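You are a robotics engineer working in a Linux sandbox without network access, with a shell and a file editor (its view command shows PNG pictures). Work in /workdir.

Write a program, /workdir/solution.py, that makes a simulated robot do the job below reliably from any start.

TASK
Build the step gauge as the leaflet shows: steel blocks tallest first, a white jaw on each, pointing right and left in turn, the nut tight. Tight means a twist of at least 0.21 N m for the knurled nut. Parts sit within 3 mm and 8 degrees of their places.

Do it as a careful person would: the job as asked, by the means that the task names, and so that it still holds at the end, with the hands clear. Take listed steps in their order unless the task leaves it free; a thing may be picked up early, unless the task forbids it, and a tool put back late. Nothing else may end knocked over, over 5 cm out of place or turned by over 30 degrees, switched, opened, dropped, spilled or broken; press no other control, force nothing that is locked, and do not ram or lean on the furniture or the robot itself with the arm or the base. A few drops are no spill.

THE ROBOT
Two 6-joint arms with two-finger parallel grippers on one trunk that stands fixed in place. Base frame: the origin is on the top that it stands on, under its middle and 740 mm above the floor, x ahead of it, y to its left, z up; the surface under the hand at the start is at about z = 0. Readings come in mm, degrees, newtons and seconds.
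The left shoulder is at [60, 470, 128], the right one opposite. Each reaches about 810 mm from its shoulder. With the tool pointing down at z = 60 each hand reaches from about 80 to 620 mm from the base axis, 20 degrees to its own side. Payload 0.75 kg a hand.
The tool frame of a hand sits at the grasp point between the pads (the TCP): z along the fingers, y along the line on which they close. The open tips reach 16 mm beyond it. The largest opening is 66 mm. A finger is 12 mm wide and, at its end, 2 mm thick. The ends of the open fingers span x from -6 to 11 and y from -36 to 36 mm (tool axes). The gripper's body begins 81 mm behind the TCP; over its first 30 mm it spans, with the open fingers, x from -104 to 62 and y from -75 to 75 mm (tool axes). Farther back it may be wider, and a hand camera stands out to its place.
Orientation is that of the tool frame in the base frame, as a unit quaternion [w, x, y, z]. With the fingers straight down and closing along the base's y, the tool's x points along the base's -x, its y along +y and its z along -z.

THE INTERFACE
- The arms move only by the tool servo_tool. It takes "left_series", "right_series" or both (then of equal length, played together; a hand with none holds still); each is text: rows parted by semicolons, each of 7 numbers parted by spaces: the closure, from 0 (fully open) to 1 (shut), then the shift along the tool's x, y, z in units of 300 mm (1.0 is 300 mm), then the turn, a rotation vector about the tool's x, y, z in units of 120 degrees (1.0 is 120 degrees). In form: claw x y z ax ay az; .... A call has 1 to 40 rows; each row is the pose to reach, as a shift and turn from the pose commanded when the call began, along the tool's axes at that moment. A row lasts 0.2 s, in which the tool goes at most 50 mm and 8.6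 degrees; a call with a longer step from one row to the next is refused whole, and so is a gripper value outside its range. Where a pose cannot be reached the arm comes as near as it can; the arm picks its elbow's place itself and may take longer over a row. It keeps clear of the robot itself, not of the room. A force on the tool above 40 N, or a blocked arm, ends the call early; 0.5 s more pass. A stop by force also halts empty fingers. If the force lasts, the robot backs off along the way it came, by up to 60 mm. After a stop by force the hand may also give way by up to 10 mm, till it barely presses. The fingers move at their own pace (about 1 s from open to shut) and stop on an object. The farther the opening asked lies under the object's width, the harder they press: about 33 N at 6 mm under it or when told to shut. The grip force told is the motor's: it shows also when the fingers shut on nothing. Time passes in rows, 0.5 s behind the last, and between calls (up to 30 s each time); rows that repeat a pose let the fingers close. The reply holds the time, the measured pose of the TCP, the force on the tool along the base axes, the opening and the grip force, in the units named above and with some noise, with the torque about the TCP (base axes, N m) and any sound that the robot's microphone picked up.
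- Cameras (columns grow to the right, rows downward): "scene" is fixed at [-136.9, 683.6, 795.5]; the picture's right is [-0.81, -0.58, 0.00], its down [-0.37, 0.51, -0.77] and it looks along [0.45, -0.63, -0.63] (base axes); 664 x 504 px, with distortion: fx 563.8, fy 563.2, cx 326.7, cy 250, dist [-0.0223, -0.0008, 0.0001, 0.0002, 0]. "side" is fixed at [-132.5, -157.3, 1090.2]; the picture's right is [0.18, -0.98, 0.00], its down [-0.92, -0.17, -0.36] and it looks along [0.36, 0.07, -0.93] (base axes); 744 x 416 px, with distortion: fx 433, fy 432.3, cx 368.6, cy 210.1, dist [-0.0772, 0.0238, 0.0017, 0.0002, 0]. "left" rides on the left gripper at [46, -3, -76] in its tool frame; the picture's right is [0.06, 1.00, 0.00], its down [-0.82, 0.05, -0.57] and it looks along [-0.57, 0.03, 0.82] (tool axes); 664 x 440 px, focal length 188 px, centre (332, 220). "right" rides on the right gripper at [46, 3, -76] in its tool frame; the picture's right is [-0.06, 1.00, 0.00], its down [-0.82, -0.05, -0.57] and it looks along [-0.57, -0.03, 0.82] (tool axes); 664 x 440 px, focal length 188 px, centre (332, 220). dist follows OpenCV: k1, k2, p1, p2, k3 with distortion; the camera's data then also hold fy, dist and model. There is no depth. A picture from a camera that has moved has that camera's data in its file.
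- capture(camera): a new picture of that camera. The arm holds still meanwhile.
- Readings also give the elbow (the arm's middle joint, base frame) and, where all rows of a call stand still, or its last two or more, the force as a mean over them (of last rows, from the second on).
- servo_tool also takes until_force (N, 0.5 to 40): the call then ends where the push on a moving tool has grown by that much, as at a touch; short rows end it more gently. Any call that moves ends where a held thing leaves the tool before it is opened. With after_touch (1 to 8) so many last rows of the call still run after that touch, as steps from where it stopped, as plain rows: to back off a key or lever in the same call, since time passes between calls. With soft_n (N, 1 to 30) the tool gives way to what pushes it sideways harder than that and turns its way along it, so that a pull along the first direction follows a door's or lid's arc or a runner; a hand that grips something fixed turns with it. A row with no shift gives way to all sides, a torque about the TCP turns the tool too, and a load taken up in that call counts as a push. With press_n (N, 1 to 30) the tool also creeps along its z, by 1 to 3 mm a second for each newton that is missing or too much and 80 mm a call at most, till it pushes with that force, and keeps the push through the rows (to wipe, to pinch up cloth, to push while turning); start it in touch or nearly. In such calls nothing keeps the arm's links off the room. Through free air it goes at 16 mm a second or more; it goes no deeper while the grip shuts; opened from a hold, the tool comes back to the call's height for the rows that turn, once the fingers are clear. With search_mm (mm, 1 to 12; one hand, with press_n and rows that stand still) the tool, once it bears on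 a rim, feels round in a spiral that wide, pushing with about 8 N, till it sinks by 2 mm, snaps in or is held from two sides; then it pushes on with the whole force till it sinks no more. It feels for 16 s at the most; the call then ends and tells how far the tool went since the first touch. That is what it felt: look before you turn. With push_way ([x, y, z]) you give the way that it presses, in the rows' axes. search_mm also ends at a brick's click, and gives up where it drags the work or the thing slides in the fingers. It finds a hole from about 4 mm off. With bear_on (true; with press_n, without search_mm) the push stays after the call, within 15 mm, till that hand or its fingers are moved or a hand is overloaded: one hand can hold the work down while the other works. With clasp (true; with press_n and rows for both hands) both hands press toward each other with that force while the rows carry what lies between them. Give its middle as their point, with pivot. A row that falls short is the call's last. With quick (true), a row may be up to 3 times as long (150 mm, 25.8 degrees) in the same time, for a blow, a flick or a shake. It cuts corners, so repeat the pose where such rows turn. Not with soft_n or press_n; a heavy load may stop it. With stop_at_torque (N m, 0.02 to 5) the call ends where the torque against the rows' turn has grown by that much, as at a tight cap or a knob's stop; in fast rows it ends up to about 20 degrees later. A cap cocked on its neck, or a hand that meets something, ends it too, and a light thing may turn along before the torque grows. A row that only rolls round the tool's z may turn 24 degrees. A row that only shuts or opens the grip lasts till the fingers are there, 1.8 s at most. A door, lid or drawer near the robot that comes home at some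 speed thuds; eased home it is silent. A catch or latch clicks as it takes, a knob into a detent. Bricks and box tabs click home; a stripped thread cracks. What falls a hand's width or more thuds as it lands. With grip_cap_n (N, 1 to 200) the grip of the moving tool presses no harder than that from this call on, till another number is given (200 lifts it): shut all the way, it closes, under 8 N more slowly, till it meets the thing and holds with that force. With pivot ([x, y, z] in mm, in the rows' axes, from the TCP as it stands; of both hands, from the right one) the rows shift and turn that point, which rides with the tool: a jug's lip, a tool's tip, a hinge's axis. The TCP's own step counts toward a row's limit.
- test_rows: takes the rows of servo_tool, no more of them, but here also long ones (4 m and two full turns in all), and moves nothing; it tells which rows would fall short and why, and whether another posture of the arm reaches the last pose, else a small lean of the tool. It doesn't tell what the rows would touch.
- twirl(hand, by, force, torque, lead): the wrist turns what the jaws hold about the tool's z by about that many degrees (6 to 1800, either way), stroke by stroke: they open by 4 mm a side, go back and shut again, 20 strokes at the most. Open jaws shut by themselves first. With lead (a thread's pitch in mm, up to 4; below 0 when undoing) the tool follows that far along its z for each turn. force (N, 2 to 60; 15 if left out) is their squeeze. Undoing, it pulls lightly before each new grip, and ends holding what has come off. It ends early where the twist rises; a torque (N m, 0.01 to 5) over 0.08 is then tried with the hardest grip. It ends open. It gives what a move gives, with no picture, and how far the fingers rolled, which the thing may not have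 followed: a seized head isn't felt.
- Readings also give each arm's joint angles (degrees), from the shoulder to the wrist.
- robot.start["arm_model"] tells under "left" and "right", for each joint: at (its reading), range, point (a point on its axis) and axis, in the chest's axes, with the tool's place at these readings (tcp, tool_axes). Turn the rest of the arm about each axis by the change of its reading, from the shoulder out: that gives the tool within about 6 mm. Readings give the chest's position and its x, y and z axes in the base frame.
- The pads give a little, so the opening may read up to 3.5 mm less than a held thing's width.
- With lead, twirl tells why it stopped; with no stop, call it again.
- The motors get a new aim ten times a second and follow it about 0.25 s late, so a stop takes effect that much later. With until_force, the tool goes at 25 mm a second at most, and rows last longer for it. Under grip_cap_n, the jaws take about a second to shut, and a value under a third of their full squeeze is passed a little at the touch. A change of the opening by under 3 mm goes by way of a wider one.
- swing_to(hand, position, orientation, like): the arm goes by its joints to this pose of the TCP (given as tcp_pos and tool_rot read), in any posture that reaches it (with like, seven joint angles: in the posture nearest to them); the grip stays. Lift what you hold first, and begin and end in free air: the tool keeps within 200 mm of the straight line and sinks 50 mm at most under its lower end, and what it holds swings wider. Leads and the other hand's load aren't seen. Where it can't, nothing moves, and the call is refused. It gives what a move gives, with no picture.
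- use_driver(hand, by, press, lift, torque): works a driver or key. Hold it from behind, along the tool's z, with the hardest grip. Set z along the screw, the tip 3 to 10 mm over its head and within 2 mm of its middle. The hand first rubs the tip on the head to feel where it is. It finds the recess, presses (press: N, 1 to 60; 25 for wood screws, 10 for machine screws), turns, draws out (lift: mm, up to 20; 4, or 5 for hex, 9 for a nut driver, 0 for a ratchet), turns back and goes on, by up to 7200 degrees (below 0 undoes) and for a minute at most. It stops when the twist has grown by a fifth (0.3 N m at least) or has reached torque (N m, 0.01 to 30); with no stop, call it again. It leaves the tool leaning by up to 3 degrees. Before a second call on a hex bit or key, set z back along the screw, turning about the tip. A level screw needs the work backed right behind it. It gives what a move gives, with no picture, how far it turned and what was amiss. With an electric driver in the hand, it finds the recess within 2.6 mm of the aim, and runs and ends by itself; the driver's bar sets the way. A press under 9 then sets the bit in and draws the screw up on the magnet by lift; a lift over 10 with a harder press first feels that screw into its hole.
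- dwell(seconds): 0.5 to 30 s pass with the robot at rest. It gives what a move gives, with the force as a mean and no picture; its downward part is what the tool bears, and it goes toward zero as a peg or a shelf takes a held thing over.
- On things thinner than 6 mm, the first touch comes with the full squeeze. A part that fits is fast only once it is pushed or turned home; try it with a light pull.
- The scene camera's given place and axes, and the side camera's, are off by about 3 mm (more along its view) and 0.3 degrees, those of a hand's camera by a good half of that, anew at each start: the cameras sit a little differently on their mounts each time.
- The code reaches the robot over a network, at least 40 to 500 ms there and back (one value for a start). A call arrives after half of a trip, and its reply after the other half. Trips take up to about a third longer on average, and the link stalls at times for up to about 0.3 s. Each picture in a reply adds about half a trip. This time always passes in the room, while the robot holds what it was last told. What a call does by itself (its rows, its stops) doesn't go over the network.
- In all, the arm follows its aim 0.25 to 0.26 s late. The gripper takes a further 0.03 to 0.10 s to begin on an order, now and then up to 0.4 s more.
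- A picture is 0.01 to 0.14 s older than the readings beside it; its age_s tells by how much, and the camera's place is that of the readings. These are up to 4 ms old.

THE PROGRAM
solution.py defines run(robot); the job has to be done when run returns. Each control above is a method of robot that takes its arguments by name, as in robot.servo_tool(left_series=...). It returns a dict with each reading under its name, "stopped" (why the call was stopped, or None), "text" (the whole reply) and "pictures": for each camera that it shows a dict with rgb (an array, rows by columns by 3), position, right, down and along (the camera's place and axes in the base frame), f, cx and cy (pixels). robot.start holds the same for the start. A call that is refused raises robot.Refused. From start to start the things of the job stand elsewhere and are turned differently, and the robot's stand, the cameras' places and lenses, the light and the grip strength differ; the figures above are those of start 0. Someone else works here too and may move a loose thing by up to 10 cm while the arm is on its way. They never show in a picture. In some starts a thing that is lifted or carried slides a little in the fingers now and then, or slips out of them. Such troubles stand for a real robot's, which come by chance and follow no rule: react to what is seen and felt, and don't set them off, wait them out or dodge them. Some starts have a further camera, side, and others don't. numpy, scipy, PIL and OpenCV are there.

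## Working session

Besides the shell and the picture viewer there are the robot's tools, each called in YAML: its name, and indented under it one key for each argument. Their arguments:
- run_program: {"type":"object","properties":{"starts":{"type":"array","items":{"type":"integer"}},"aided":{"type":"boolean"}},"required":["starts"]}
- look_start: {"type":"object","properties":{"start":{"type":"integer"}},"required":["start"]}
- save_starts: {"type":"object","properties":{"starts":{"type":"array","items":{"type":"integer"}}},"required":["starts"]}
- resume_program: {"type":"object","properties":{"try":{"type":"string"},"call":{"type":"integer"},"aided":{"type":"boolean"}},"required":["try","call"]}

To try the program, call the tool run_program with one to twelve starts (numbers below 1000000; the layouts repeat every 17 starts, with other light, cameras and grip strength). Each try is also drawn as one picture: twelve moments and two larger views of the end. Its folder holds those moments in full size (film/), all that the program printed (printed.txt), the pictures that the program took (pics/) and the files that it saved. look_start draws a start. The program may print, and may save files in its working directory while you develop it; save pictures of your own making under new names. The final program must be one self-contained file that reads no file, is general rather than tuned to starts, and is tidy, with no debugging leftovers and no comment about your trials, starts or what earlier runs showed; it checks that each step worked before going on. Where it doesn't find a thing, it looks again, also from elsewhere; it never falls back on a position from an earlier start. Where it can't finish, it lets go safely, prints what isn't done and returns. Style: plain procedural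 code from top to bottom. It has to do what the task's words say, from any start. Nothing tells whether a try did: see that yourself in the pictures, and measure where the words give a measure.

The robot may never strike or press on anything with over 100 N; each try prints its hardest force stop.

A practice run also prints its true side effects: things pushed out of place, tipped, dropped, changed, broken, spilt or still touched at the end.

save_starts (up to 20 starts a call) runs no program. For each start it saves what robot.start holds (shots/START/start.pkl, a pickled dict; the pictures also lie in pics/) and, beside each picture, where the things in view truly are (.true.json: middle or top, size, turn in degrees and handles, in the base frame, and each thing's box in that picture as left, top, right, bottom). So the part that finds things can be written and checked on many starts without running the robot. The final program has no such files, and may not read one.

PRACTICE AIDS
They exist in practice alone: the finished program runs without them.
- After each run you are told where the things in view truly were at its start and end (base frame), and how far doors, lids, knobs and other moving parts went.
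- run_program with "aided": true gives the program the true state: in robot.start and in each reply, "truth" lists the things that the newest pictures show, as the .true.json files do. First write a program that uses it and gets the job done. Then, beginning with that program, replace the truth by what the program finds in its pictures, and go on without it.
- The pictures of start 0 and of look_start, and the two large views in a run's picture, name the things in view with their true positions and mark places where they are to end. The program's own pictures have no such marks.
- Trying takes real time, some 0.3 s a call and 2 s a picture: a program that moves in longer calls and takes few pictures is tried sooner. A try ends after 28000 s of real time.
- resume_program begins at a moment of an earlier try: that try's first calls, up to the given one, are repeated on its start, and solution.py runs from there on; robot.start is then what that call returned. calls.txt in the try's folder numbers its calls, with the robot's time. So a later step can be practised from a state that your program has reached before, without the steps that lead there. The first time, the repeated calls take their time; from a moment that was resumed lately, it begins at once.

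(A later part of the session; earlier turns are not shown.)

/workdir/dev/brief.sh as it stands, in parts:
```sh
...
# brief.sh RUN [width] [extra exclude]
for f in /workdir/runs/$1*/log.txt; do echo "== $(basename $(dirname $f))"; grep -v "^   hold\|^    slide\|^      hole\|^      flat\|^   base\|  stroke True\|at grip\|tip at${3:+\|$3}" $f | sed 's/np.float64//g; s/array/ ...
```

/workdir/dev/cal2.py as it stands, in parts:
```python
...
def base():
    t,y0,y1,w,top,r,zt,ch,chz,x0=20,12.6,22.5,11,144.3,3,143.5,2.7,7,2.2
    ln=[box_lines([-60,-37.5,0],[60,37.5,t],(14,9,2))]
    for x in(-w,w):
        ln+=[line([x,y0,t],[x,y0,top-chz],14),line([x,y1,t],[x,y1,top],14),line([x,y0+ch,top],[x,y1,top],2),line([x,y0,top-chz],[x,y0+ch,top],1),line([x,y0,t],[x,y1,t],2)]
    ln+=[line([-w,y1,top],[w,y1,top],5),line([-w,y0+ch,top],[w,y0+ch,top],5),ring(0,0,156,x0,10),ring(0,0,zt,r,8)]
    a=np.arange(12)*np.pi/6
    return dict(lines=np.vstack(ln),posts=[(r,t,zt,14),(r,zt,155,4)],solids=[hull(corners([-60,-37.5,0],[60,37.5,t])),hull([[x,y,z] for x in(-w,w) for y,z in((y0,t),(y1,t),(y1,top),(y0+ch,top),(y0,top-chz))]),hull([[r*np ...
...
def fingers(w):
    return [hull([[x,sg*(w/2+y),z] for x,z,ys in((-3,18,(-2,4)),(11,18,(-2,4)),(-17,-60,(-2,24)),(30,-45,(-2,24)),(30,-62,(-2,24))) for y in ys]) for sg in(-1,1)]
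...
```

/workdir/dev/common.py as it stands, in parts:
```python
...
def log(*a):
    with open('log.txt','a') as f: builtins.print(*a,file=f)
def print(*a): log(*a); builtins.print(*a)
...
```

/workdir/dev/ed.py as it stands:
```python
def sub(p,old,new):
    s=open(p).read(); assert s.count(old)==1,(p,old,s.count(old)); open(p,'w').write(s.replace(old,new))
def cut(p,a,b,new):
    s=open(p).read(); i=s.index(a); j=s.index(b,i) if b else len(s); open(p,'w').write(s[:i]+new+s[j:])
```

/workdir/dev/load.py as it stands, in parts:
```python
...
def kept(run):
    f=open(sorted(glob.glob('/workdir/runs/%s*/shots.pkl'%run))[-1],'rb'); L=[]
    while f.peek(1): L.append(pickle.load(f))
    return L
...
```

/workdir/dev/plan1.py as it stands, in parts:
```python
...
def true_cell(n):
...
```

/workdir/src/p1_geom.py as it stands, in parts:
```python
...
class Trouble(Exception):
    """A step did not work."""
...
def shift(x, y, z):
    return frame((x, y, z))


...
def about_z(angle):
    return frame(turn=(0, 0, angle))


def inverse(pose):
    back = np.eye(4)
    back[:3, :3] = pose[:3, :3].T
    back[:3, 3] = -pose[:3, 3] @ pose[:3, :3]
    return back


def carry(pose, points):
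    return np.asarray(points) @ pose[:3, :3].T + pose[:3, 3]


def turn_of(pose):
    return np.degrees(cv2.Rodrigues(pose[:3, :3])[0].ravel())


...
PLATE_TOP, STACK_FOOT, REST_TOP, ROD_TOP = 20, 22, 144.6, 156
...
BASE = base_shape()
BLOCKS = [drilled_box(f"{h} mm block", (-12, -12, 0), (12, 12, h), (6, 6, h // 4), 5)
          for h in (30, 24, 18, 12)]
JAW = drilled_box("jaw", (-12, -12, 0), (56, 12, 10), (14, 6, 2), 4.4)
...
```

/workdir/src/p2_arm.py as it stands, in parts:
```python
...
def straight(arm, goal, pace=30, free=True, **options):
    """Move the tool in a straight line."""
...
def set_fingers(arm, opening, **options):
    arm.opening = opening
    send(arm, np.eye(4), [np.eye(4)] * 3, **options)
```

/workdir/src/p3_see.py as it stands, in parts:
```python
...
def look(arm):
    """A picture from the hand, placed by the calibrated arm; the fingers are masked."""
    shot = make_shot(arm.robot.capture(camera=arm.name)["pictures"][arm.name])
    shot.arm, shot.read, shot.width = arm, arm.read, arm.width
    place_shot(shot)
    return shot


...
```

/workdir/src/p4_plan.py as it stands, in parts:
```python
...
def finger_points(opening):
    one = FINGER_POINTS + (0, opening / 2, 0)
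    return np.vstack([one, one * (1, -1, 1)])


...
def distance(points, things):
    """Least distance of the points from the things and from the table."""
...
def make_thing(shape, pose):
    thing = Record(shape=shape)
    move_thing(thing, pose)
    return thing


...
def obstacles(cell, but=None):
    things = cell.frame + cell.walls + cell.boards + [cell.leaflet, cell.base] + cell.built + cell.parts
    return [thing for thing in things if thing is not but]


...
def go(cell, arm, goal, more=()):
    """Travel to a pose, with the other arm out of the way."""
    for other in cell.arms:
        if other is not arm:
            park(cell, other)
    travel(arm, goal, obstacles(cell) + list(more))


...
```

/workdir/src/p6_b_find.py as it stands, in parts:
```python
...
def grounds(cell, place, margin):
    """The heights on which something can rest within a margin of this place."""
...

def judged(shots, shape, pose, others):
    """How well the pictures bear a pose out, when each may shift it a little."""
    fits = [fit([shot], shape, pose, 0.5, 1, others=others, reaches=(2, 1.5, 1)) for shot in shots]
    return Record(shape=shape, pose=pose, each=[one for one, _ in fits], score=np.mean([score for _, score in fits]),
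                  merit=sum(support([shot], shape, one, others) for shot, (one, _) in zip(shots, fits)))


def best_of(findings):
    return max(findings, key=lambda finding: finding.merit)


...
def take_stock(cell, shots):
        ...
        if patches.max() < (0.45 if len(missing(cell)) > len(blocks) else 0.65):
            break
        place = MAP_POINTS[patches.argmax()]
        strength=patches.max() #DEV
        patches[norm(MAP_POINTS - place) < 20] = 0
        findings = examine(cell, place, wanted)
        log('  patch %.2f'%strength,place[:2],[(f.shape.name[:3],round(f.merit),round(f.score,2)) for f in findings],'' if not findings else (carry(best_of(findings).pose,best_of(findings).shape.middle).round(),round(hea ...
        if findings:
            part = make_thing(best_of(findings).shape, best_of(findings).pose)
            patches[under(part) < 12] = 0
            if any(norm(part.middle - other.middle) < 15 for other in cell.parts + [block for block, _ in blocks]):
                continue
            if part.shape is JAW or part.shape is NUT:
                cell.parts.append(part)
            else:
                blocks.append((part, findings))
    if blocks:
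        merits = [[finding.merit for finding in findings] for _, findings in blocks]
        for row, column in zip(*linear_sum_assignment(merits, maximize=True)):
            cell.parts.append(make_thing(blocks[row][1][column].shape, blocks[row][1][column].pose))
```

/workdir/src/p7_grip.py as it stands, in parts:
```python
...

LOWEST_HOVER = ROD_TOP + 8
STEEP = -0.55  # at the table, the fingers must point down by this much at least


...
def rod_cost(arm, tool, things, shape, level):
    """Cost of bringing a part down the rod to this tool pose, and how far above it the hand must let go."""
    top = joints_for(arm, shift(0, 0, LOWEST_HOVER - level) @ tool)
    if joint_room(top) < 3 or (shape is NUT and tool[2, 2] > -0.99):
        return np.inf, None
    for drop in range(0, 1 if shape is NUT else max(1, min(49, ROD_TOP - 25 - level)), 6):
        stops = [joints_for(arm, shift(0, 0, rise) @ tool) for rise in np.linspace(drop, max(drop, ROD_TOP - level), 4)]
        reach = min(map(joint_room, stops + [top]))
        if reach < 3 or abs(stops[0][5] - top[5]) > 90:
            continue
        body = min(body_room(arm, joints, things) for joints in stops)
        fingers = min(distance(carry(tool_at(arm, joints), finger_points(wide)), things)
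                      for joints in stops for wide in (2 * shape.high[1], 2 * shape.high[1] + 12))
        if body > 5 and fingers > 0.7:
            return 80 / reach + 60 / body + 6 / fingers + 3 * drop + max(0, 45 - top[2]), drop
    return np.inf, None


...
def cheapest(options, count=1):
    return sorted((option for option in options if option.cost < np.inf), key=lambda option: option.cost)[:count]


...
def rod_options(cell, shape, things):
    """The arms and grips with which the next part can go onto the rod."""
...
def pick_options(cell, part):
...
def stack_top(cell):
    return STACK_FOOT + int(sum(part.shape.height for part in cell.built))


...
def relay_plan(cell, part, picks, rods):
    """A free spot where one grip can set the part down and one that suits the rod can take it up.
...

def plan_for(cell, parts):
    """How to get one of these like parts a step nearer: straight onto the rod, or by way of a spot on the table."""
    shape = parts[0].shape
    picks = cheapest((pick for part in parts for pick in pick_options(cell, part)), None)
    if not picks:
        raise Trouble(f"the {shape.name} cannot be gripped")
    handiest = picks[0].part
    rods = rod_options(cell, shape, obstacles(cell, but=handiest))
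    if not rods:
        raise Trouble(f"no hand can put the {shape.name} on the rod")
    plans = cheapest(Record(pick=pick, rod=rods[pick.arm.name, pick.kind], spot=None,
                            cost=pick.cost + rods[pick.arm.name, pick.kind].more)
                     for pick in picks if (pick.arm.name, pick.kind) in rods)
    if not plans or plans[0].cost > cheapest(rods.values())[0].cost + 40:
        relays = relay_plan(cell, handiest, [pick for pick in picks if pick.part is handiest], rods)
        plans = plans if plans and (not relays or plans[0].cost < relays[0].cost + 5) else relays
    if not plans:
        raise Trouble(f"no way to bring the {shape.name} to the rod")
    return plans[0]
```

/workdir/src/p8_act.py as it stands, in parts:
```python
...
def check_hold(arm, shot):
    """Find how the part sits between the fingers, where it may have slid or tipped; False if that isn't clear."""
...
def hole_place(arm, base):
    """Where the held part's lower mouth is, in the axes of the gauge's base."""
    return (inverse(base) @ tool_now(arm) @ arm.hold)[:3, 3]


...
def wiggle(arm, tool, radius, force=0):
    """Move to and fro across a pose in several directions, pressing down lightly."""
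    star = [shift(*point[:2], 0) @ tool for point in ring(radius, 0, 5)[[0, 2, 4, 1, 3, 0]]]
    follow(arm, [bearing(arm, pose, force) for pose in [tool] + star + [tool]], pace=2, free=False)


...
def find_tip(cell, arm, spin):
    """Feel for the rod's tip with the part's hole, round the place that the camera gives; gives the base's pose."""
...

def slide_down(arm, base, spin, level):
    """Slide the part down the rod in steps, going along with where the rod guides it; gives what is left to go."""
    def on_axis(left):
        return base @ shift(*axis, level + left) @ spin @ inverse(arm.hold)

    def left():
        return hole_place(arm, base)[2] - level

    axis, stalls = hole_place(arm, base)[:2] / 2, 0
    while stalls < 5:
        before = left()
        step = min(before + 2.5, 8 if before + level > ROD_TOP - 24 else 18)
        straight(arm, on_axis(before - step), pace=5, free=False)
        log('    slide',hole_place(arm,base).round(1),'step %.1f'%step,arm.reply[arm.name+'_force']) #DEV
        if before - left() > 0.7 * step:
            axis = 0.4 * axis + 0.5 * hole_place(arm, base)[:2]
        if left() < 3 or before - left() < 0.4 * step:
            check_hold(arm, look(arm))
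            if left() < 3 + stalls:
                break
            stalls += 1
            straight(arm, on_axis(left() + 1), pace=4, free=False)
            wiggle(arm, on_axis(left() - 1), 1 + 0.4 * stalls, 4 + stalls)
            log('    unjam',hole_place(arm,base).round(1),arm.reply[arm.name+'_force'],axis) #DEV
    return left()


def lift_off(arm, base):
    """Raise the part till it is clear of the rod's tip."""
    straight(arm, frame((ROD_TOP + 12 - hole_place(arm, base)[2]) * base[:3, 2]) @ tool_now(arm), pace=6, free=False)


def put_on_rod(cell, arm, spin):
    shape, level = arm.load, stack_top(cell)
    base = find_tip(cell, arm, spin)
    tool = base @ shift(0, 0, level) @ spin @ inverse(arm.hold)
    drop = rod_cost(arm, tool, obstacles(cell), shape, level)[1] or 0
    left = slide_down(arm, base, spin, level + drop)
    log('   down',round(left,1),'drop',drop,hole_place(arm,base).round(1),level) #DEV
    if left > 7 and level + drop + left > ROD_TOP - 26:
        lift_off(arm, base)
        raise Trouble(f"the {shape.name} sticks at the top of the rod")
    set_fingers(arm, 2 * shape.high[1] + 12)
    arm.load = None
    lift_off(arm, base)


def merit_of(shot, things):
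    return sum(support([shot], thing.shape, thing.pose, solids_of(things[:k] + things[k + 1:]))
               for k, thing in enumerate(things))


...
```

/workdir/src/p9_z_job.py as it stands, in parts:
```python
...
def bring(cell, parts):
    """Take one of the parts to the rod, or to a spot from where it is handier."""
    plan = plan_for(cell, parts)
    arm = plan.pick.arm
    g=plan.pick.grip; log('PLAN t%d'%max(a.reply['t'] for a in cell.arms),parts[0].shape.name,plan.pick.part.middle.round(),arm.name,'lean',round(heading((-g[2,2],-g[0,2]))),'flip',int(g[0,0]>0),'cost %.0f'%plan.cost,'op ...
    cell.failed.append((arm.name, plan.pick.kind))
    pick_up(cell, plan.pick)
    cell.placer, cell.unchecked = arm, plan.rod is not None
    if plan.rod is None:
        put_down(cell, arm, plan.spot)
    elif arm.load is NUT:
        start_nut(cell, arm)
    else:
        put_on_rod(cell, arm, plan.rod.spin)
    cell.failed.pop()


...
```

View /workdir/runs/046_start108/film.png

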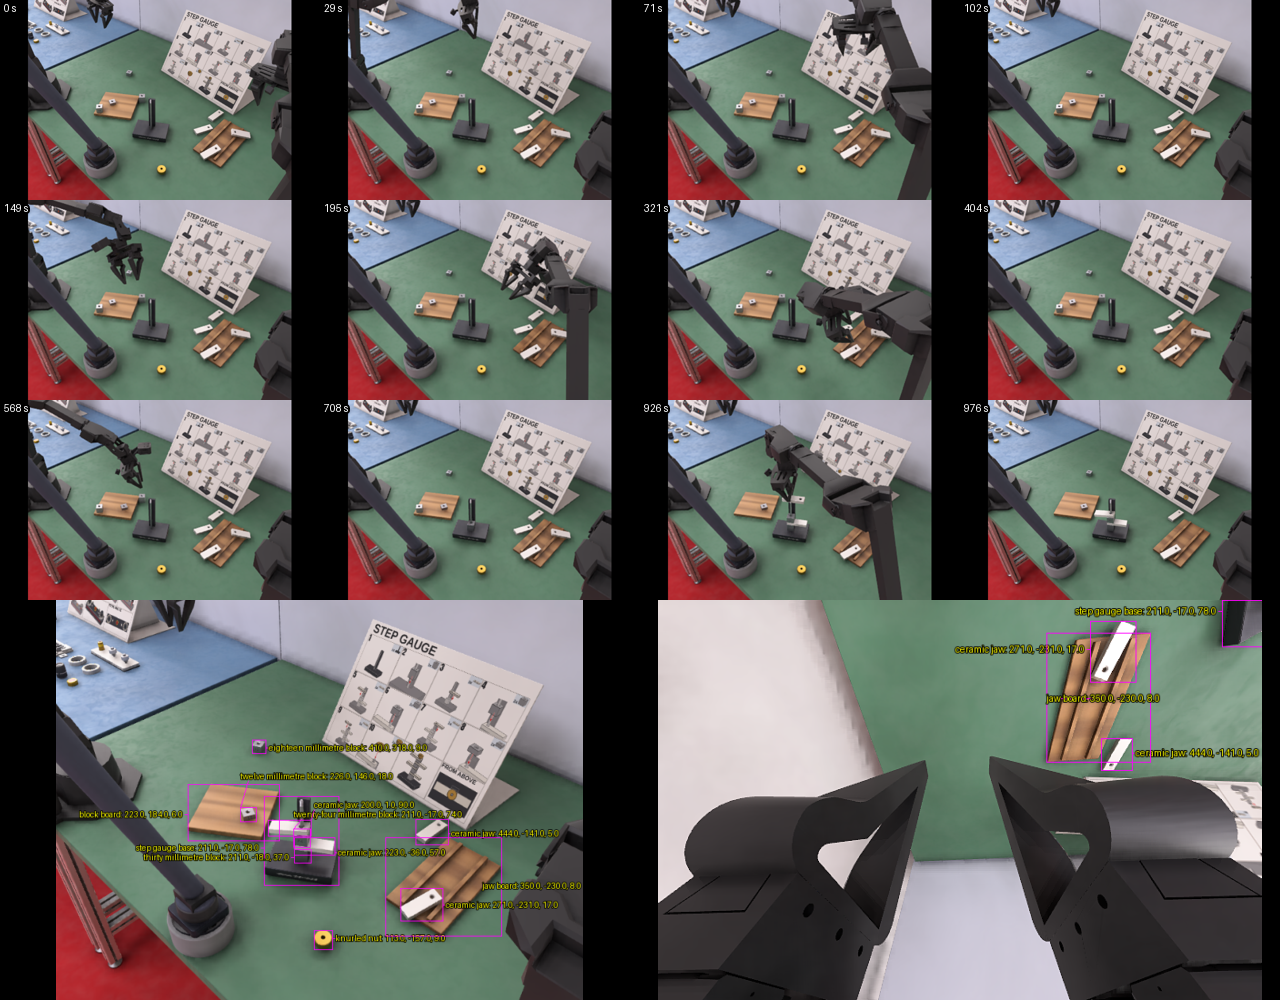

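```bash
cd /workdir && sed -n '78,96p;150,200p' runs/046_start105/log.txt | sed 's/np.float64//g; s/array//g; s/  */ /g; s/\[ /[/g' | cut -c1-150; cat dev/plan1.py | head -60
```

```text
 unjam [0.5 0.2 147.1] [1.2, 10.4, 1.3] [0.08 0.04]
 slide [-0.5 0.1 143.9] step 8.0 [0.3, 6.3, -0.1]
 hold 0.84 [0. 0. 0.] tip 0.0 w 23.5
 unjam [0.5 0.2 141.8] [0.9, 6.1, 0.4] [0.08 0.04]
 slide [-0.1 0.2 141.2] step 8.0 [0.8, 3.7, -0.1]
 hold 0.84 [-0. -0. -0.2] tip -0.2 w 23.5
 unjam [1.3 0.4 142.1] [1.4, 10.2, 3.1] [0.08 0.04]
 slide [0. -0. 140.1] step 8.0 [0.1, 3.9, -0.2]
 hold 0.86 [-0. -0. 0.] tip -0.1 w 23.5
 unjam [0.8 0.3 141. ] [-0.2, 4.4, 1.2] [0.08 0.04]
 slide [0.1 0.1 137.3] step 8.0 [0.6, 2.7, 1.1]
 slide [0.4 0.6 134. ] step 8.0 [0.2, -1.1, -1.3]
 slide [0.3 0.4 133.2] step 8.0 [0.1, -3.3, -2.0]
 hold 0.80 [-0.5 -0. -0.6] tip -1.4 w 23.5
 unjam [2.6 0.1 131.1] [1.3, 8.7, -0.1] [0.08 0.04]
 down 73.1 drop 6 [2.6 0.1 131.1] 52
Trying again: the jaw sticks at the top of the rod.
 hold 0.84 [-0.2 -0. -0.2] tip -0.6 w 23.5
 hold 0.89 [0.4 -0.2 2.4] tip 0.1 w 23.5
 hold 0.87 [-0.1 0.1 0.5] tip -0.3 w 23.1
 base 0.76 [0.9 -0.3 156.9] [0.35 -0.14 -0.32] from [50. 54. 179.]
 hold 0.87 [0.4 -0. -0.2] tip 1.9 w 23.1
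 base 0.78 [0.9 0.8 155.8] [-0.22 -0.24 0.16] from [51. -28. 178.]
 tip at [0.6 0.2 1.5]
 aim [0 0] above [0.5 0.1 159.3]
 hold 0.87 [0.5 0. 1.8] tip 2.4 w 23.1
 depth 2 [1.2 0.4 156.4] [0.4 0.3 154. ] [0.5, -1.2, 0.9]
 hold 0.87 [-0.1 -0. -0.3] tip -0.4 w 23.1
 depth 5 [-0. 0.4 148.9] [0. 0.4 149.2] [1.3, -2.8, 0.6]
 slide [0.5 0.1 142.5] step 8.0 [0.1, 1.3, 5.5]
 slide [0.7 0.1 136.6] step 8.0 [-1.2, 6.3, 1.8]
 slide [1.2 0.5 134. ] step 8.0 [-1.5, 7.4, 10.1]
 hold 0.87 [-0.5 -0.1 -9.3] tip -13.4 w 23.1
 unjam [0. -0.3 139. ] [-0.8, -0.6, -1.3] [0.46 0.12]
 slide [0.5 -0. 133.2] step 8.0 [0.2, -1.3, 0.2]
 slide [0.6 0.2 126.8] step 8.0 [-0.5, -1.1, -0.4]
 slide [0.6 0. 109.9] step 18.0 [0.4, 1.4, 1.0]
 slide [0.7 0.4 99.3] step 18.0 [-0.7, 5.8, 9.9]
 slide [0.7 0.9 98.4] step 15.8 [-3.0, 13.2, 26.3]
 hold 0.75 [-0.1 -0.1 -0.9] tip -2.7 w 23.1
 unjam [1.2 1.7 99.8] [-0.6, 1.0, 5.1] [0.51 0.05]
TEXT 1126.8 ['stops so far: 1, the hardest at 42 N', 'stopped in row 5 (left hand): the force on the tool passed its limit at 42 N (the readings are f
STOP left 1126.8 stopped in row 5 (left hand): the force on the tool passed its limit at 42 N (the readings are from after the stop); the commanded po
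 slide [0.3 2.2 99. ] step 16.3 [0.0, -0.5, 0.6]
 hold 0.77 [0. -0.6 -1.6] tip -4.3 w 23.2
 unjam [-0.6 2.5 101.4] [-0.5, 3.3, 7.0] [0.51 0.05]
TEXT 1137.2 ['stops so far: 2, the hardest at 46 N', 'stopped in row 4 (left hand): the force on the tool passed its limit at 46 N (the readings are f
STOP left 1137.2 stopped in row 4 (left hand): the force on the tool passed its limit at 46 N (the readings are from after the stop); the commanded po
 slide [-2.4 3.3 100.2] step 17.9 [0.1, 1.0, 0.1]
 hold 0.74 [-2.5 -0.7 -0.4] tip -1.0 w 23.7
 unjam [-0.3 2.9 99.8] [0.7, 2.8, 10.5] [0.51 0.05]
TEXT 1147.5 ['stops so far: 3, the hardest at 46 N', 'stopped in row 5 (left hand): the force on the tool passed its limit at 45 N (the readings are f
STOP left 1147.5 stopped in row 5 (left hand): the force on the tool passed its limit at 45 N (the readings are from after the stop); the commanded po
 slide [-0.5 2.8 99.7] step 16.3 [-0.6, 2.6, 1.0]
 hold 0.75 [-0.9 0.1 -0.5] tip -0.5 w 23.4
 unjam [-0.2 3.1 99.6] [-1.2, 3.1, 10.4] [0.51 0.05]
 down 13.6 drop 0 [-0.2 3.1 99.6] 86
 signs [22. 20.]
PLAN t1162 18 mm block [326. 314. 21.] left lean 18 flip 1 cost 9 open 42 drop 0
 sight 0.85 [0.6 0.4 -0.1] [-0.1 -0. 1. ]
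 at grip [-0.9 0.6 0.4] [-2.3, 2.7, -0.5] None
 hold 0.83 [0.6 -0. 1.3] tip -1.0 w 23.4
 base 0.80 [0.2 3.9 155.8] [-0.28 -0.03 -3.56] from [52. 12. 163.]
 hold 0.79 [0.1 0.1 -0.2] tip 0.1 w 23.4
 base 0.77 [1.4 3.8 156. ] [-0.58 0.02 -3.86] from [-2. 20. 176.]
 tip at [1.2 3.2 0.9]
 aim [0 0] above [-0.8 -0. 158.9]
 hold 0.84 [-0.1 -0.1 0.2] tip -0.1 w 23.4
 depth 2 [0.3 -0.4 156.1] [1. 1.5 155.7] [0.7, -4.2, 0.0]
 hold 0.85 [-0. 0. 0.] tip -0.1 w 23.4
exec(open('/workdir/dev/load.py').read()); exec(open('/workdir/dev/fake.py').read()); exec(open('/workdir/dev/t_phys.py').read().split('def dev_setup')[0])
sys.path.insert(0,'/workdir'); from dev.layouts import layout
fl=lambda t:shift(*t['centre'][:2],0)@about_z(t['yaw'])
def true_cell(n):
    cell=make_cell(FakeRobot(n)); T=layout(n)
    cell.base=make_thing(BASE,fl([t for t in T if t['name']=='step gauge base'][0]))
    lf=[t for t in T if 'leaflet' in t['name']] or [dict(centre=[564,-121],yaw=-91) if n==0 else dict(centre=[481,-21],yaw=-78) if n==16 else dict(centre=[560,0],yaw=-90)]
    cell.leaflet=make_thing(LEAFLET,fl(lf[0]))
    cell.walls=[fixture("wall", np.eye(4), box) for box in (((cell.leaflet.high[0], -700, 0), (cell.leaflet.high[0] + 99, 700, 800)), ((-200, -700, 0), (800, -565, 800)), ((-200, 565, 0), (800, 700, 800)))]
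    for t in T:
        if 'board' in t['name']: cell.boards.append(make_thing(JAW_BOARD if 'jaw' in t['name'] else BLOCK_BOARD,fl(t)))
        elif shape_of(t):
            s=shape_of(t); c=list(t['centre']); 
            if s is JAW and t['tilt']: c[2]=21
            cell.parts.append(make_thing(s,frame(c,(0,0,t['yaw']))@about_y(90 if t['tilt']==90 else 0)@frame(-s.middle)))
    return cell
def tag(g): return '%d/%d'%(round(heading((-g[2,2],-g[0,2]))),int(g[0,0]>0))
if __name__=='__main__':
  for n in map(int,sys.argv[1:]):
    cell=true_cell(n); out=[]; t0=time.time()
    for shape in ORDER:
        o=shape.name[:2]
        try:
            for k in range(4):
                plan=plan_for(cell,[p for p in cell.parts if p.shape is shape]); pk=plan.pick
                o+=' %s%s'%(pk.arm.name[0],tag(pk.grip)); cell.parts=[p for p in cell.parts if p is not pk.part]
                if plan.rod: o+='d%d:%.0f'%(plan.rod.drop,plan.cost); break
                cell.parts.append(make_thing(shape,plan.spot))
        except Trouble as e: o+=' !!'+str(e)
        cell.built.append(make_thing(shape,cell.base.pose@shift(0,0,stack_top(cell))@spins_of(cell,shape)[0])); out.append(o)
    print(n,' | '.join(out),'%.0fs'%(time.time()-t0))
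```

```bash
cd /workdir && for f in runs/046*/log.txt; do echo $(basename $(dirname $f)) aims $(grep -c "^   aim" $f) unjam $(grep -c unjam $f) plans $(grep -c ^PLAN $f) relays $(grep -c "^PLAN.*relay" $f) $(grep "^END" $f); grep "twists" $f | sed 's/  */ /g' | cut -c1-170; done
```

```text
046_start102 aims 11 unjam 3 plans 9 relays 0 END t1756 cpu 133 MB 311
 twists [0. 0.11 0.15 0.14 0.13 0.17 0.2 0.18 0.21 0.24 0.24 0.29 0.27 0.3 0.29 0.34 0.37] J6 18 [-0.2 -0.6 -0.5] 26.4
046_start103 aims 9 unjam 4 plans 11 relays 1 END t1934 cpu 160 MB 315
 twists [0.21 0.21 0.24 0.18 0.26 0.3 0.44] J6 128 [ 0.7 -0.3 -0.6] 26.5
046_start104 aims 9 unjam 5 plans 14 relays 5 END t2020 cpu 194 MB 308
 twists [0.03 0.02 0.12 0.1 0.14 0.22 0.23 0.21 0.22 0.24 0.26 0.27] J6 145 [ 0.1 0.2 -0.5] 26.7
 twists [0.27 0.37 0.32] J6 -136 [ 0.1 0.1 -0.1] 26.3
046_start105 aims 10 unjam 12 plans 11 relays 1 END t1905 cpu 142 MB 317
 twists [0.16 0.16 0.14 0.24 0.31 0.28 0.32 0.33 0.45] J6 7 [ 0.4 0.4 -0.4] 26.6
046_start106 aims 10 unjam 9 plans 11 relays 2 END t2053 cpu 138 MB 311
 twists [0.11 0.14 0.16 0.14 0.11 0.19 0.16 0.14 0.15 0.2 0.24 0.26 0.26 0.34 0.32] J6 6 [-0.1 0.3 -0.8] 26.9
046_start107 aims 10 unjam 1 plans 11 relays 2 END t1949 cpu 197 MB 313
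 twists [0.25 0.31 0.32 0.39] J6 -13 [-0.2 0.4 -0.2] 26.6
046_start108 aims 5 unjam 1 plans 4 relays 0 END t975 cpu 116 MB 312
046_start109 aims 9 unjam 3 plans 11 relays 2 END t1546 cpu 157 MB 305
 twists [0.14 0.21 0.21 0.29 0.26 0.26 0.29 0.31 0.33 0.33] J6 38 [-0.1 -0.3 -0.1] 26.3
046_start110 aims 10 unjam 4 plans 13 relays 4 END t1851 cpu 169 MB 316
 twists [0.23 0.26 0.29 0.32 0.35] J6 83 [ 0.1 -0. -0.5] 26.5
046_start111 aims 9 unjam 4 plans 11 relays 2 END t1819 cpu 148 MB 307
 twists [0.13 0.07 0.11 0.14 0.23 0.2 0.2 0.26 0.28 0.29 0.13 0.19 0.05] J6 18 [ 0.5 -3. -0.1] 26.3
 twists [ 0.27 0.21 0.17 -0.03 0.01 0.25 0.17 0.15 0.08 0.05 0.22 0.23 0.17 0.09 -0.04 0.2 0.28] J6 -51 [-0.6 0.3 -0.3] 26.8
 twists [0.19 0.31 0.14 0.13 0.07 0.11 0.19 0.23 0.13 0.01 0.13 0.27 0.16 0.11 0.01 0.05 0.3 ] J6 -51 [0.9 0.5 0.1] 26.6
```

```bash
cd /workdir && cat dev/load.py; cat dev/showshots.py | head -40; sed -n '140,150p' runs/046_start105/log.txt | cut -c1-150; ls runs/046_start105 runs/046_start105/pics | head -30; grep -n "112[0-9]\.\|113[0-9]\." runs/046_start105/calls.txt | head -20
```

```text
import sys,glob,pickle,time
for f in sorted(glob.glob('/workdir/src/p*.py')): exec(compile(open(f).read(),f,'exec'))
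np.set_printoptions(precision=2,suppress=True,linewidth=170)
def draw(shot,shape,pose,im,sc=1,o=(0,0),col=(0,255,255),others=()):
    W,T=outline(shot,shape,pose,others); T=T*.5; o=np.array(o)
    for a,b in zip(project(shot,W-T),project(shot,W+T)):
        cv2.line(im,tuple((((a-o+.5)*sc-.5)*8).astype(int)),tuple((((b-o+.5)*sc-.5)*8).astype(int)),col,1,cv2.LINE_AA,3)
def crop(shot,point,half,size,items=(),text=''):
    c=project(shot,np.array(point,float)).round().astype(int); o=c-half; sc=size/(2*half)
    P=cv2.copyMakeBorder(shot.rgb[:,:,::-1],600,600,600,600,cv2.BORDER_CONSTANT); o=o.clip(-590,500)
    im=cv2.resize(P[o[1]+600:o[1]+600+2*half,o[0]+600:o[0]+600+2*half],(size,size),interpolation=cv2.INTER_CUBIC)
    for k,(shape,pose) in enumerate(items): draw(shot,shape,pose,im,sc,o,[(0,255,255),(255,0,255),(255,255,0)][k%3])
    im=im[::-1,::-1].copy(); cv2.putText(im,text,(2,12),0,.42,(0,0,255),1); return im
def sheet(ims,cols,out='/workdir/dev/v.png'):
    H=max(i.shape[0] for i in ims);W=max(i.shape[1] for i in ims); g=np.zeros(((len(ims)+cols-1)//cols*H,cols*W,3),np.uint8)
    for k,i in enumerate(ims): g[k//cols*H:k//cols*H+i.shape[0],k%cols*W:k%cols*W+i.shape[1]]=i
    cv2.imwrite(out,g)
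def revive(d):
    d=dict(d); rgb=cv2.imdecode(d['rgb'],1)
    s=Record(**d); s.rgb=rgb; s.light=cv2.GaussianBlur(((rgb.astype(np.float32)+10)/265)**2.2,(0,0),0.6); s.tone=tone_of(s.light); s.edge_maps=None; s.materials=None
    return s
def data(n,name='data.pkl'):
    f=sorted(glob.glob(f'/workdir/runs/*_start{n}/{name}'))[-1]
    return pickle.load(open(f,'rb'))
def log(*a): pass
def keep(*a): pass
def kept(run):
    f=open(sorted(glob.glob('/workdir/runs/%s*/shots.pkl'%run))[-1],'rb'); L=[]
    while f.peek(1): L.append(pickle.load(f))
    return L
SV=(34,36,37,39,41,42,45,47,49,50)
def svdata(n,calibrated):
    D=data(n,'sv.pkl'); D['survey']=[revive(d) for d in D['survey']]; D['fixed']=[revive(d) for d in D['fixed']]; D['cal']=[revive(d) for d in D['cal']]
    if calibrated:
        for s in D['survey']+D['cal']: s.arm=[a for a in D['arms'] if a.name==s.arm.name][0]; place_shot(s)
    sys.path.insert(0,'/workdir'); from dev.layouts import layout
    T={(t['name'],tuple(t['centre'])):t for t in layout(D['layout'])+D['truth']}; D['truth']=list(T.values())
    if D['layout']==0: D['truth'].append(dict(name='step gauge leaflet',centre=[564,-121,133],yaw=-91))
    if D['layout']==16: D['truth']+=[dict(name='step gauge leaflet',centre=[481,-21,133],yaw=-78),dict(name='jaw board',centre=[201,-173,8],yaw=-89)]
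    D['pose']=lambda name:[shift(*t['centre'][:2],0)@about_z(t['yaw']) for t in D['truth'] if name in t['name']][0]
    return D
def err(a,b,mod=360): return '(%.0f,%.0f|%.1f)'%(*(a-b)[:2,3],(heading(a[:,0])-heading(b[:,0])+mod/2)%mod-mod/2)
COL=np.array([(60,120,60),(40,110,200),(0,220,255),(255,255,255),(40,40,40),(0,0,200)],float)
def mapim(sh): return np.tensordot(sh,COL,(0,0)).astype(np.uint8)[::-1,::-1].copy()
exec(open('/workdir/dev/load.py').read())
S={s.name:s for s in BLOCKS+[JAW,NUT,BASE,JAW_BOARD,BLOCK_BOARD]}
L=kept(sys.argv[1]); ims=[]
sel=sys.argv[2].split(',') if len(sys.argv)>2 and sys.argv[2]!='-' else None
for k,(label,d,items) in enumerate(L):
    if sel and not any(label.startswith(x) or x==str(k) for x in sel): continue
    s=revive(d); ims.append(crop(s,carry(s.tool,(8,0,35)),110,int(sys.argv[3]) if len(sys.argv)>3 else 330,[(S[n],p) for n,p in items],'%d %s'%(k,label)))
sheet(ims,max(1,1900//ims[0].shape[1]) if len(ims)>3 else len(ims))
    slide [  0.1   0.9 111.3] step 18.0 [-1.2, -0.5, -1.1]
    slide [-0.2  1.1 94.9] step 18.0 [0.7, 1.6, -2.5]
    slide [ 0.2  1.  78.9] step 18.0 [-0.3, 2.7, -2.6]
    slide [ 0.1  1.  62.5] step 18.0 [-1.0, -1.0, 0.8]
   hold 0.70 [ 1.2 -0.1 -1.5] tip 2.4 w 23.6
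   down 1.2 drop 0 [ 0.2 -0.7 63.2] 62
   signs [23. 23.]
PLAN t1034 jaw [378. -34.  16.] left lean 0 flip 1 cost 51 open 42 drop 0
  sight 0.90 [0.  2.5 0.2] [ 0.2 -0.2 -0.2]
  at grip [-0.8  0.6  0.5] [0.4, 0.5, -0.8] None
   hold 0.87 [-0.1  0.1  0.5] tip -0.3 w 23.1
runs/046_start105:
calls.txt
film
film.png
log.txt
pics
printed.txt
shots.pkl
solution.py

runs/046_start105/pics:
000_left.json
000_left.png
000_right.json
000_right.png
000_scene.json
000_scene.png
000_side.json
000_side.png
010_left.json
010_left.png
014_left.json
014_left.png
018_left.json
018_left.png
022_left.json
022_left.png
024_left.json
024_left.png
027_left.json
396:396 1120.2 s servo_tool
397:397 1124.9 s servo_tool
398:398 1126.8 s servo_tool
399:399 1127.2 s capture
400:400 1129.5 s servo_tool
401:401 1135.4 s servo_tool
402:402 1137.2 s servo_tool
403:403 1137.5 s capture
404:404 1139.6 s servo_tool
```

```bash
cd /workdir && ls runs/046_start105/pics | grep -E "^(38[0-9]|39[0-9]|40[0-9]|41[0-9])_.*png"; python3 - <<'E'
import cv2,glob,numpy as np
fs=[f for f in sorted(glob.glob('/workdir/runs/046_start105/pics/*.png')) if 378<=int(f.split('/')[-1][:3])<=412]
print(fs)
ims=[cv2.imread(f)[::-1,::-1] for f in fs][-6:]
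ims=[i[60:420,130:530] for i in ims]
while len(ims)<6: ims.append(ims[0]*0)
cv2.imwrite('/workdir/dev/v.png',np.vstack([np.hstack(ims[:3]),np.hstack(ims[3:])]))
E
```

```text
381_left.png
384_left.png
390_left.png
393_left.png
395_left.png
403_left.png
406_left.png
412_left.png
['/workdir/runs/046_start105/pics/381_left.png', '/workdir/runs/046_start105/pics/384_left.png', '/workdir/runs/046_start105/pics/390_left.png', '/workdir/runs/046_start105/pics/393_left.png', '/workdir/runs/046_start105/pics/395_left.png', '/workdir/runs/046_start105/pics/403_left.png', '/workdir/runs/046_start105/pics/406_left.png', '/workdir/runs/046_start105/pics/412_left.png']
```

View /workdir/dev/v.png

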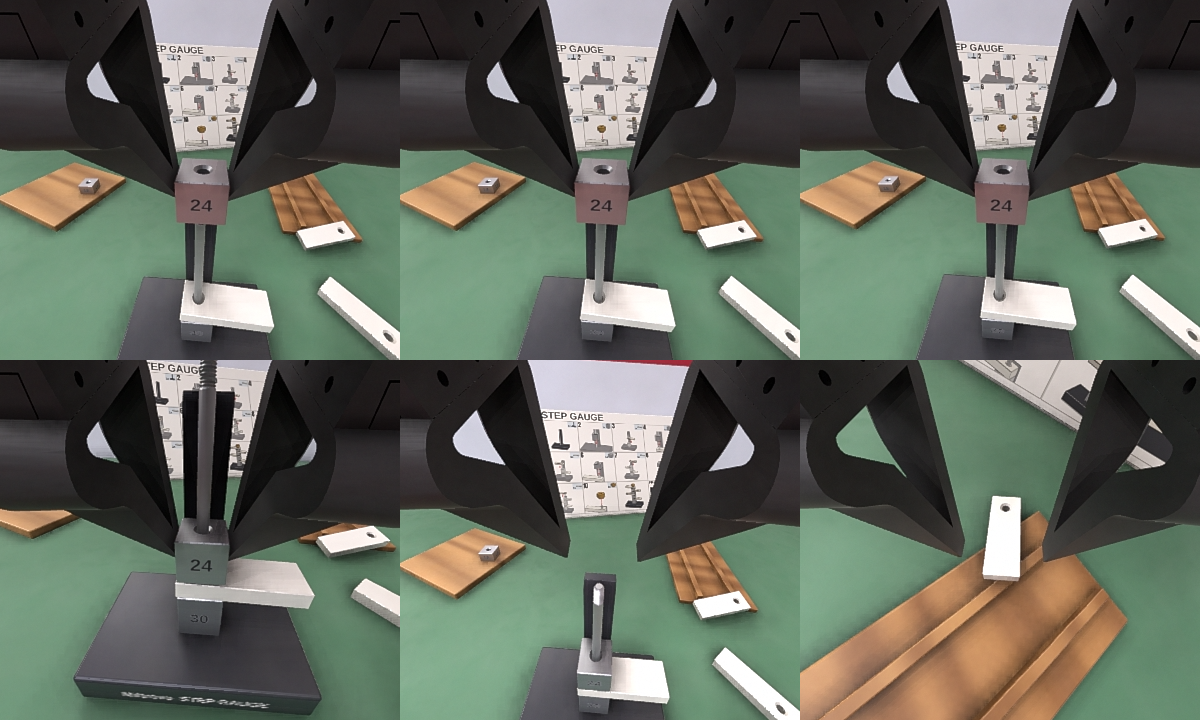

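```bash
cd /workdir && python3 - <<'E'
import cv2,glob,numpy as np
fs=[f for f in sorted(glob.glob('/workdir/runs/046_start105/pics/*.png')) if 413<=int(f.split('/')[-1][:3])<=480]
print([f.split('/')[-1] for f in fs])
ims=[cv2.imread(f)[::-1,::-1] for f in fs][4:12]
ims=[i[0:420,130:530] for i in ims]
while len(ims)<8: ims.append(ims[0]*0)
cv2.imwrite('/workdir/dev/v.png',np.vstack([np.hstack(ims[:4]),np.hstack(ims[4:])]))
E
```

```text
['421_left.png', '424_left.png', '431_left.png', '433_left.png', '437_left.png', '446_left.png', '450_left.png', '454_left.png', '458_left.png', '463_left.png', '469_left.png', '476_left.png', '479_left.png']
```

View /workdir/dev/v.png

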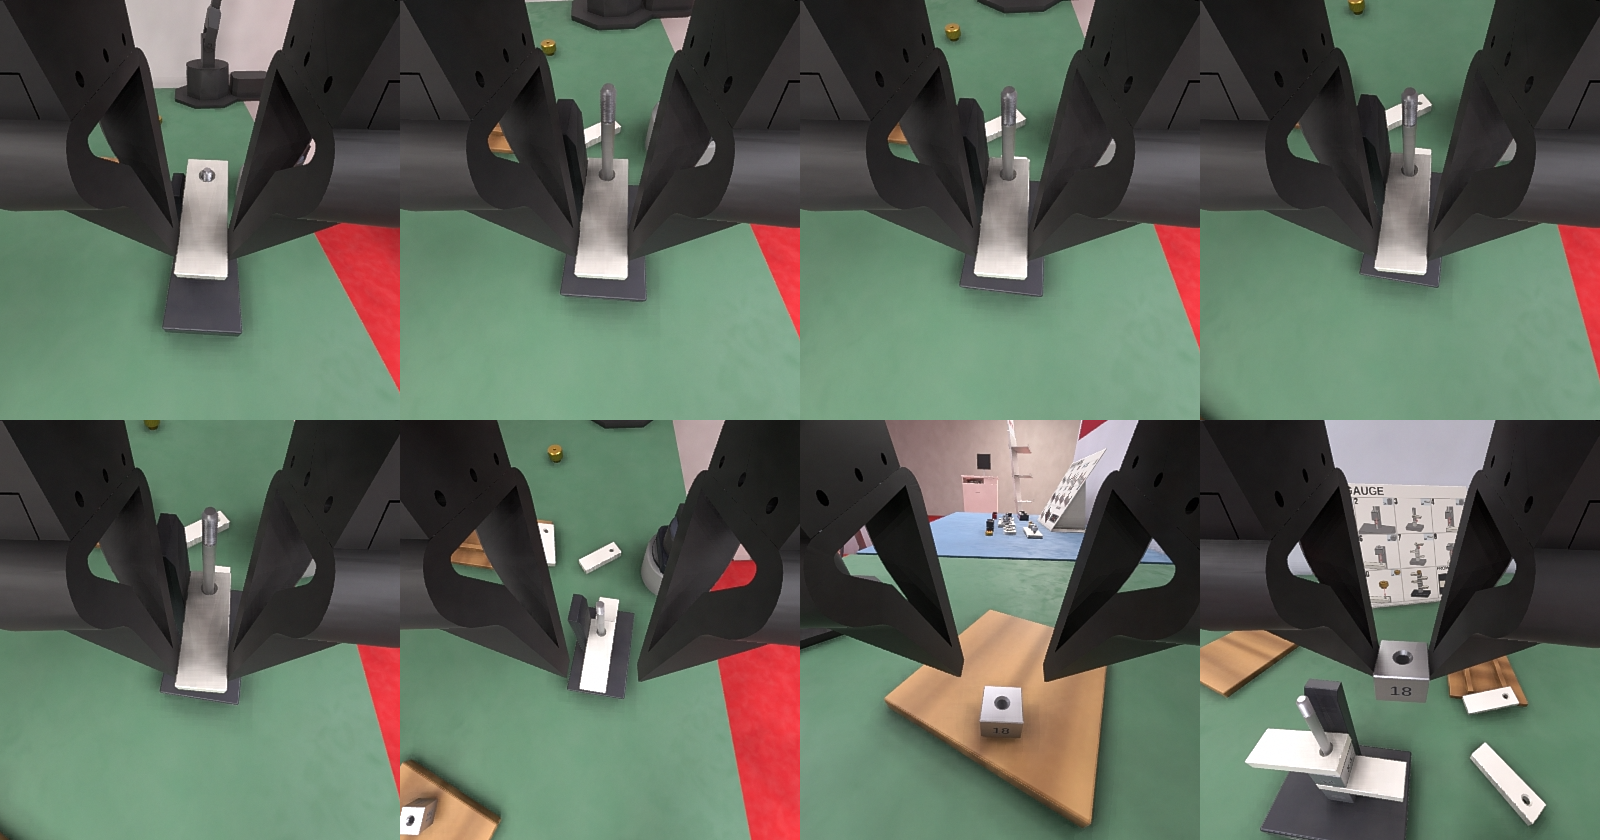

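```bash
cd /workdir && cat > dev/q105.py <<'E'
exec(open('/workdir/dev/load.py').read())
L=kept('046_start105')
idx=[k for k,(l,d,it) in enumerate(L) if l=='after']
k=idx[3]; print([ (j,L[j][0]) for j in range(k-3,k+1)])
hov=L[k-1]; arm=hov[1]['arm']; base=dict(hov[2])['base']; 
things=[make_thing(BASE,base)]
for name,hold in (('before',arm.hold),('after',L[k][1]['arm'].hold)):
    tool=base@shift(0,0,86)@about_z(180)@inverse(hold)
    print(name,turn_of(hold@inverse(arm.hold)).round(1),rod_cost(arm,tool,things,JAW,86),[round(distance(carry(shift(0,0,r)@tool,finger_points(24)),things),1) for r in (0,6,12,18,24,30)])
E
python3 dev/q105.py
```

```text
[(54, 'pick'), (55, 'hover'), (56, 'hover'), (57, 'after')]
before [0. 0. 0.] (np.float64(9.206673358568391), 0) [np.float64(6.2), np.float64(7.2), np.float64(9.8), np.float64(10.5), np.float64(13.5), np.float64(14.0)]
after [ -0.2 -19.9   1.4] (np.float64(78.15537268265153), 24) [np.float64(-0.6), np.float64(-0.7), np.float64(0.5), np.float64(0.4), np.float64(4.2), np.float64(8.1)]
```

```bash
cd /workdir && python3 - <<'E'
exec(open('dev/ed.py').read())
p='src/p8_act.py'
cut(p,'def slide_down(','def lift_off(','''def release_level(cell, arm, base, spin):
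    """How far down the rod the hand can bring the part, as it now sits in the fingers."""
    level = stack_top(cell)
    tool = base @ shift(0, 0, level) @ spin @ inverse(arm.hold)
    drop = rod_cost(arm, tool, obstacles(cell), arm.load, level)[1]
    return level + (max(0, min(48, WELL_ON - level)) if drop is None else drop)


def slide_down(cell, arm, base, spin):
    """Slide the part down the rod in steps, going along with where the rod guides it; True if it may be let go."""
    def on_axis(height):
        return base @ shift(*axis, height) @ spin @ inverse(arm.hold)

    def height():
        return hole_place(arm, base)[2]

    level, axis, stalls = release_level(cell, arm, base, spin), hole_place(arm, base)[:2] / 2, 0
    while stalls < 5:
        before = height()
        step = min(before - level + 2.5, 8 if before > WELL_ON else 18)
        if not straight(arm, on_axis(before - step), pace=5, free=False):
            break
        log('    slide',hole_place(arm,base).round(1),'step %.1f'%step,arm.reply[arm.name+'_force']) #DEV
        if before - height() > 0.7 * step:
            axis = 0.4 * axis + 0.5 * hole_place(arm, base)[:2]
        if height() < level + 3 or before - height() < 0.4 * step:
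            check_hold(arm, look(arm))
            level = release_level(cell, arm, base, spin)
            if height() < level + 3 + stalls:
                break
            stalls += 1
            straight(arm, on_axis(height() + 1), pace=4, free=False)
            wiggle(arm, on_axis(height() - 1), 1 + 0.4 * stalls, 4 + stalls)
            log('    unjam',hole_place(arm,base).round(1),arm.reply[arm.name+'_force'],axis) #DEV
    log('   down',hole_place(arm,base).round(1),'release',level,'seat',stack_top(cell)) #DEV
    return height() < max(level + 7, WELL_ON + 3)


''')
cut(p,'def put_on_rod(','def merit_of(','''def put_on_rod(cell, arm, spin):
    base = find_tip(cell, arm, spin)
    if not slide_down(cell, arm, base, spin):
        lift_off(arm, base)
        raise Trouble(f"the {arm.load.name} sticks at the top of the rod")
    set_fingers(arm, 2 * arm.load.high[1] + 12)
    arm.load = None
    lift_off(arm, base)


''')
p='src/p7_grip.py'
sub(p,'''LOWEST_HOVER = ROD_TOP + 8
''','''LOWEST_HOVER = ROD_TOP + 8
WELL_ON = ROD_TOP - 25  # from here down a part is led by the rod and the backrest
''')
sub(p,'min(49, ROD_TOP - 25 - level)','min(49, WELL_ON - level)')
p='src/p6_b_find.py'
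sub(p,'''def judged(''','''def loose_part(cell, finding):
    """The part as found, raised if it seemed sunk into what it rests on."""
    part = make_thing(finding.shape, finding.pose)
    depth = min(grounds(cell, part.middle, 35) - part.low[2], key=abs)
    return make_thing(finding.shape, shift(0, 0, max(0, depth)) @ finding.pose)


def judged(''')
sub(p,'part = make_thing(best_of(findings).shape, best_of(findings).pose)','part = loose_part(cell, best_of(findings))')
sub(p,'cell.parts.append(make_thing(blocks[row][1][column].shape, blocks[row][1][column].pose))','cell.parts.append(loose_part(cell, blocks[row][1][column]))')
E
grep -n "Trouble" src/p7_grip.py; cat dev/fake.py | head -30
```

```text
172:        raise Trouble(f"the {shape.name} cannot be gripped")
176:        raise Trouble(f"no hand can put the {shape.name} on the rod")
184:        raise Trouble(f"no way to bring the {shape.name} to the rod")
# kinematic stand-in for the robot, to try code offline
class FakeRobot:
    def __init__(s,n):
        s.start=pickle.load(open(f'/workdir/shots/{n}/start.pkl','rb')); s.r={k:v for k,v in s.start.items()}; s.r['stopped']=None; s.calls=0; s.P={}
        for a in('left','right'):
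            w,*ax=s.r[a+'_tool_rot']; s.P[a]=frame(s.r[a+'_tcp_pos'],np.array(ax)/norm(ax)*2*np.degrees(np.arctan2(norm(ax),w)))
    def servo_tool(s,**k):
        from scipy.spatial.transform import Rotation
        s.calls+=1
        for a in('left','right'):
            if a+'_series' in k:
                rows=np.array([r.split() for r in k[a+'_series'].split(';')],float); r=rows[-1]; s.r['t']+=.2*len(rows)+.5
                P=s.P[a]=s.P[a]@frame(r[1:4]*300,r[4:]*120); q=Rotation.from_matrix(P[:3,:3]).as_quat()
                s.r[a+'_tcp_pos']=list(P[:3,3]); s.r[a+'_tool_rot']=[q[3],*q[:3]]; s.r[a+'_gripper_width']=66*(1-r[0])
        return dict(s.r)
    def capture(s,camera):
        p=dict(s.start['pictures'][camera])
        if camera in s.P:
            w,*ax=s.start[camera+'_tool_rot']; P0=frame(s.start[camera+'_tcp_pos'],np.array(ax)/norm(ax)*2*np.degrees(np.arctan2(norm(ax),w)))
            M=s.P[camera]@inverse(P0); p['position']=carry(M,p['position'])
            for k in('right','down','along'): p[k]=M[:3,:3]@p[k]
        return dict(s.r,pictures={camera:p})
```

```bash
cd /workdir && python3 - <<'E'
exec(open('dev/ed.py').read())
p='src/p7_grip.py'
cut(p,'def plan_for(',None,'''def plan_for(cell, parts):
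    """How to get one of these like parts a step nearer: straight onto the rod, or by way of a spot on the table."""
    picks = cheapest((pick for part in parts for pick in pick_options(cell, part)), None)
    handiest = picks[0].part if picks else parts[0]
    rods = rod_options(cell, handiest.shape, obstacles(cell, but=handiest))
    if not picks or not rods:
        return None
    plans = cheapest(Record(pick=pick, rod=rods[pick.arm.name, pick.kind], spot=None,
                            cost=pick.cost + rods[pick.arm.name, pick.kind].more)
                     for pick in picks if (pick.arm.name, pick.kind) in rods)
    if not plans or plans[0].cost > cheapest(rods.values())[0].cost + 40:
        relays = relay_plan(cell, handiest, [pick for pick in picks if pick.part is handiest], rods)
        plans = plans if plans and (not relays or plans[0].cost < relays[0].cost + 5) else relays
    return plans[0] if plans else None
''')
p='src/p9_z_job.py'
sub(p,'''    plan = plan_for(cell, parts)
''','''    plan = plan_for(cell, parts)
    if plan is None:
        cell.parts, cell.mapped = [], False
        raise Trouble(f"no grip is found that brings the {parts[0].shape.name} to the rod")
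''')
E
cat > dev/q108.py <<'E'
exec(open('/workdir/dev/plan1.py').read().split("if __name__")[0])
cell=true_cell(6)
b=[p for p in cell.parts if p.shape is BLOCKS[2]][0]
for dz in (0,-1,-2,-3):
    q=make_thing(b.shape,shift(0,0,dz)@b.pose); cell.parts=[p for p in cell.parts if p.shape is not b.shape]+[q]
    a=plan_for(cell,[q]); r=loose_part(cell,q); cell.parts[-1]=r
    print(dz,a and round(a.cost),r.low[2],round(plan_for(cell,[r]).cost))
# how much the clamp moves parts at their true places
for n in range(17):
    cell=true_cell(n); print(n,[round(loose_part(cell,p).low[2]-p.low[2],1) for p in cell.parts])
E
python3 dev/q108.py 2>&1 | sed 's/np.float64//g'
```

```text
0 28 1.7763568394002505e-15 28
-1 28 0.0 28
-2 None 0.0 28
-3 None 0.0 28
0 [(0.0), (0.0), (0.0), (0.0), (0.0), (0.0), (0.0), (0.0), (0.0)]
1 [(0.0), (0.0), (0.0), (0.0), (0.0), (0.0), (0.0), (0.0), (0.0)]
2 [(0.0), (0.0), (0.0), (0.0), (0.0), (0.0), (0.0), (0.0), (0.0)]
3 [(0.0), (0.0), (0.0), (0.0), (0.0), (0.0), (0.0), (0.0), (0.0)]
4 [(0.0), (0.0), (0.0), (0.0), (0.0), (0.0), (0.0), (0.0), (0.0)]
5 [(0.0), (0.0), (0.0), (0.0), (0.0), (0.0), (0.0), (0.0), (0.0)]
6 [(0.0), (0.0), (0.0), (0.0), (0.0), (0.0), (0.0), (0.0), (0.0)]
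7 [(0.0), (0.0), (0.0), (0.0), (0.0), (0.0), (0.0), (0.0), (0.0)]
8 [(0.0), (0.0), (0.0), (0.0), (0.0), (0.0), (0.0), (0.0), (0.0)]
9 [(0.0), (0.0), (0.0), (0.0), (0.0), (0.0), (0.0), (0.0), (0.0)]
10 [(0.0), (0.0), (0.0), (0.0), (0.0), (0.0), (0.0), (0.0), (0.0)]
11 [(0.0), (0.0), (0.0), (0.0), (0.0), (0.0), (0.0), (0.0), (0.0)]
12 [(0.0), (0.0), (0.0), (0.0), (0.0), (0.0), (0.0), (0.0), (0.0)]
13 [(0.0), (0.0), (0.0), (0.0), (0.0), (0.0), (0.0), (0.0), (0.0)]
14 [(0.0), (0.0), (0.0), (0.0), (0.0), (0.0), (0.0), (0.0), (0.0)]
15 [(0.0), (0.0), (0.0), (0.0), (0.0), (0.0), (0.0), (0.0), (0.0)]
16 [(0.0), (0.0), (0.0), (0.0), (0.0), (0.0), (0.0), (0.0), (0.0)]
```

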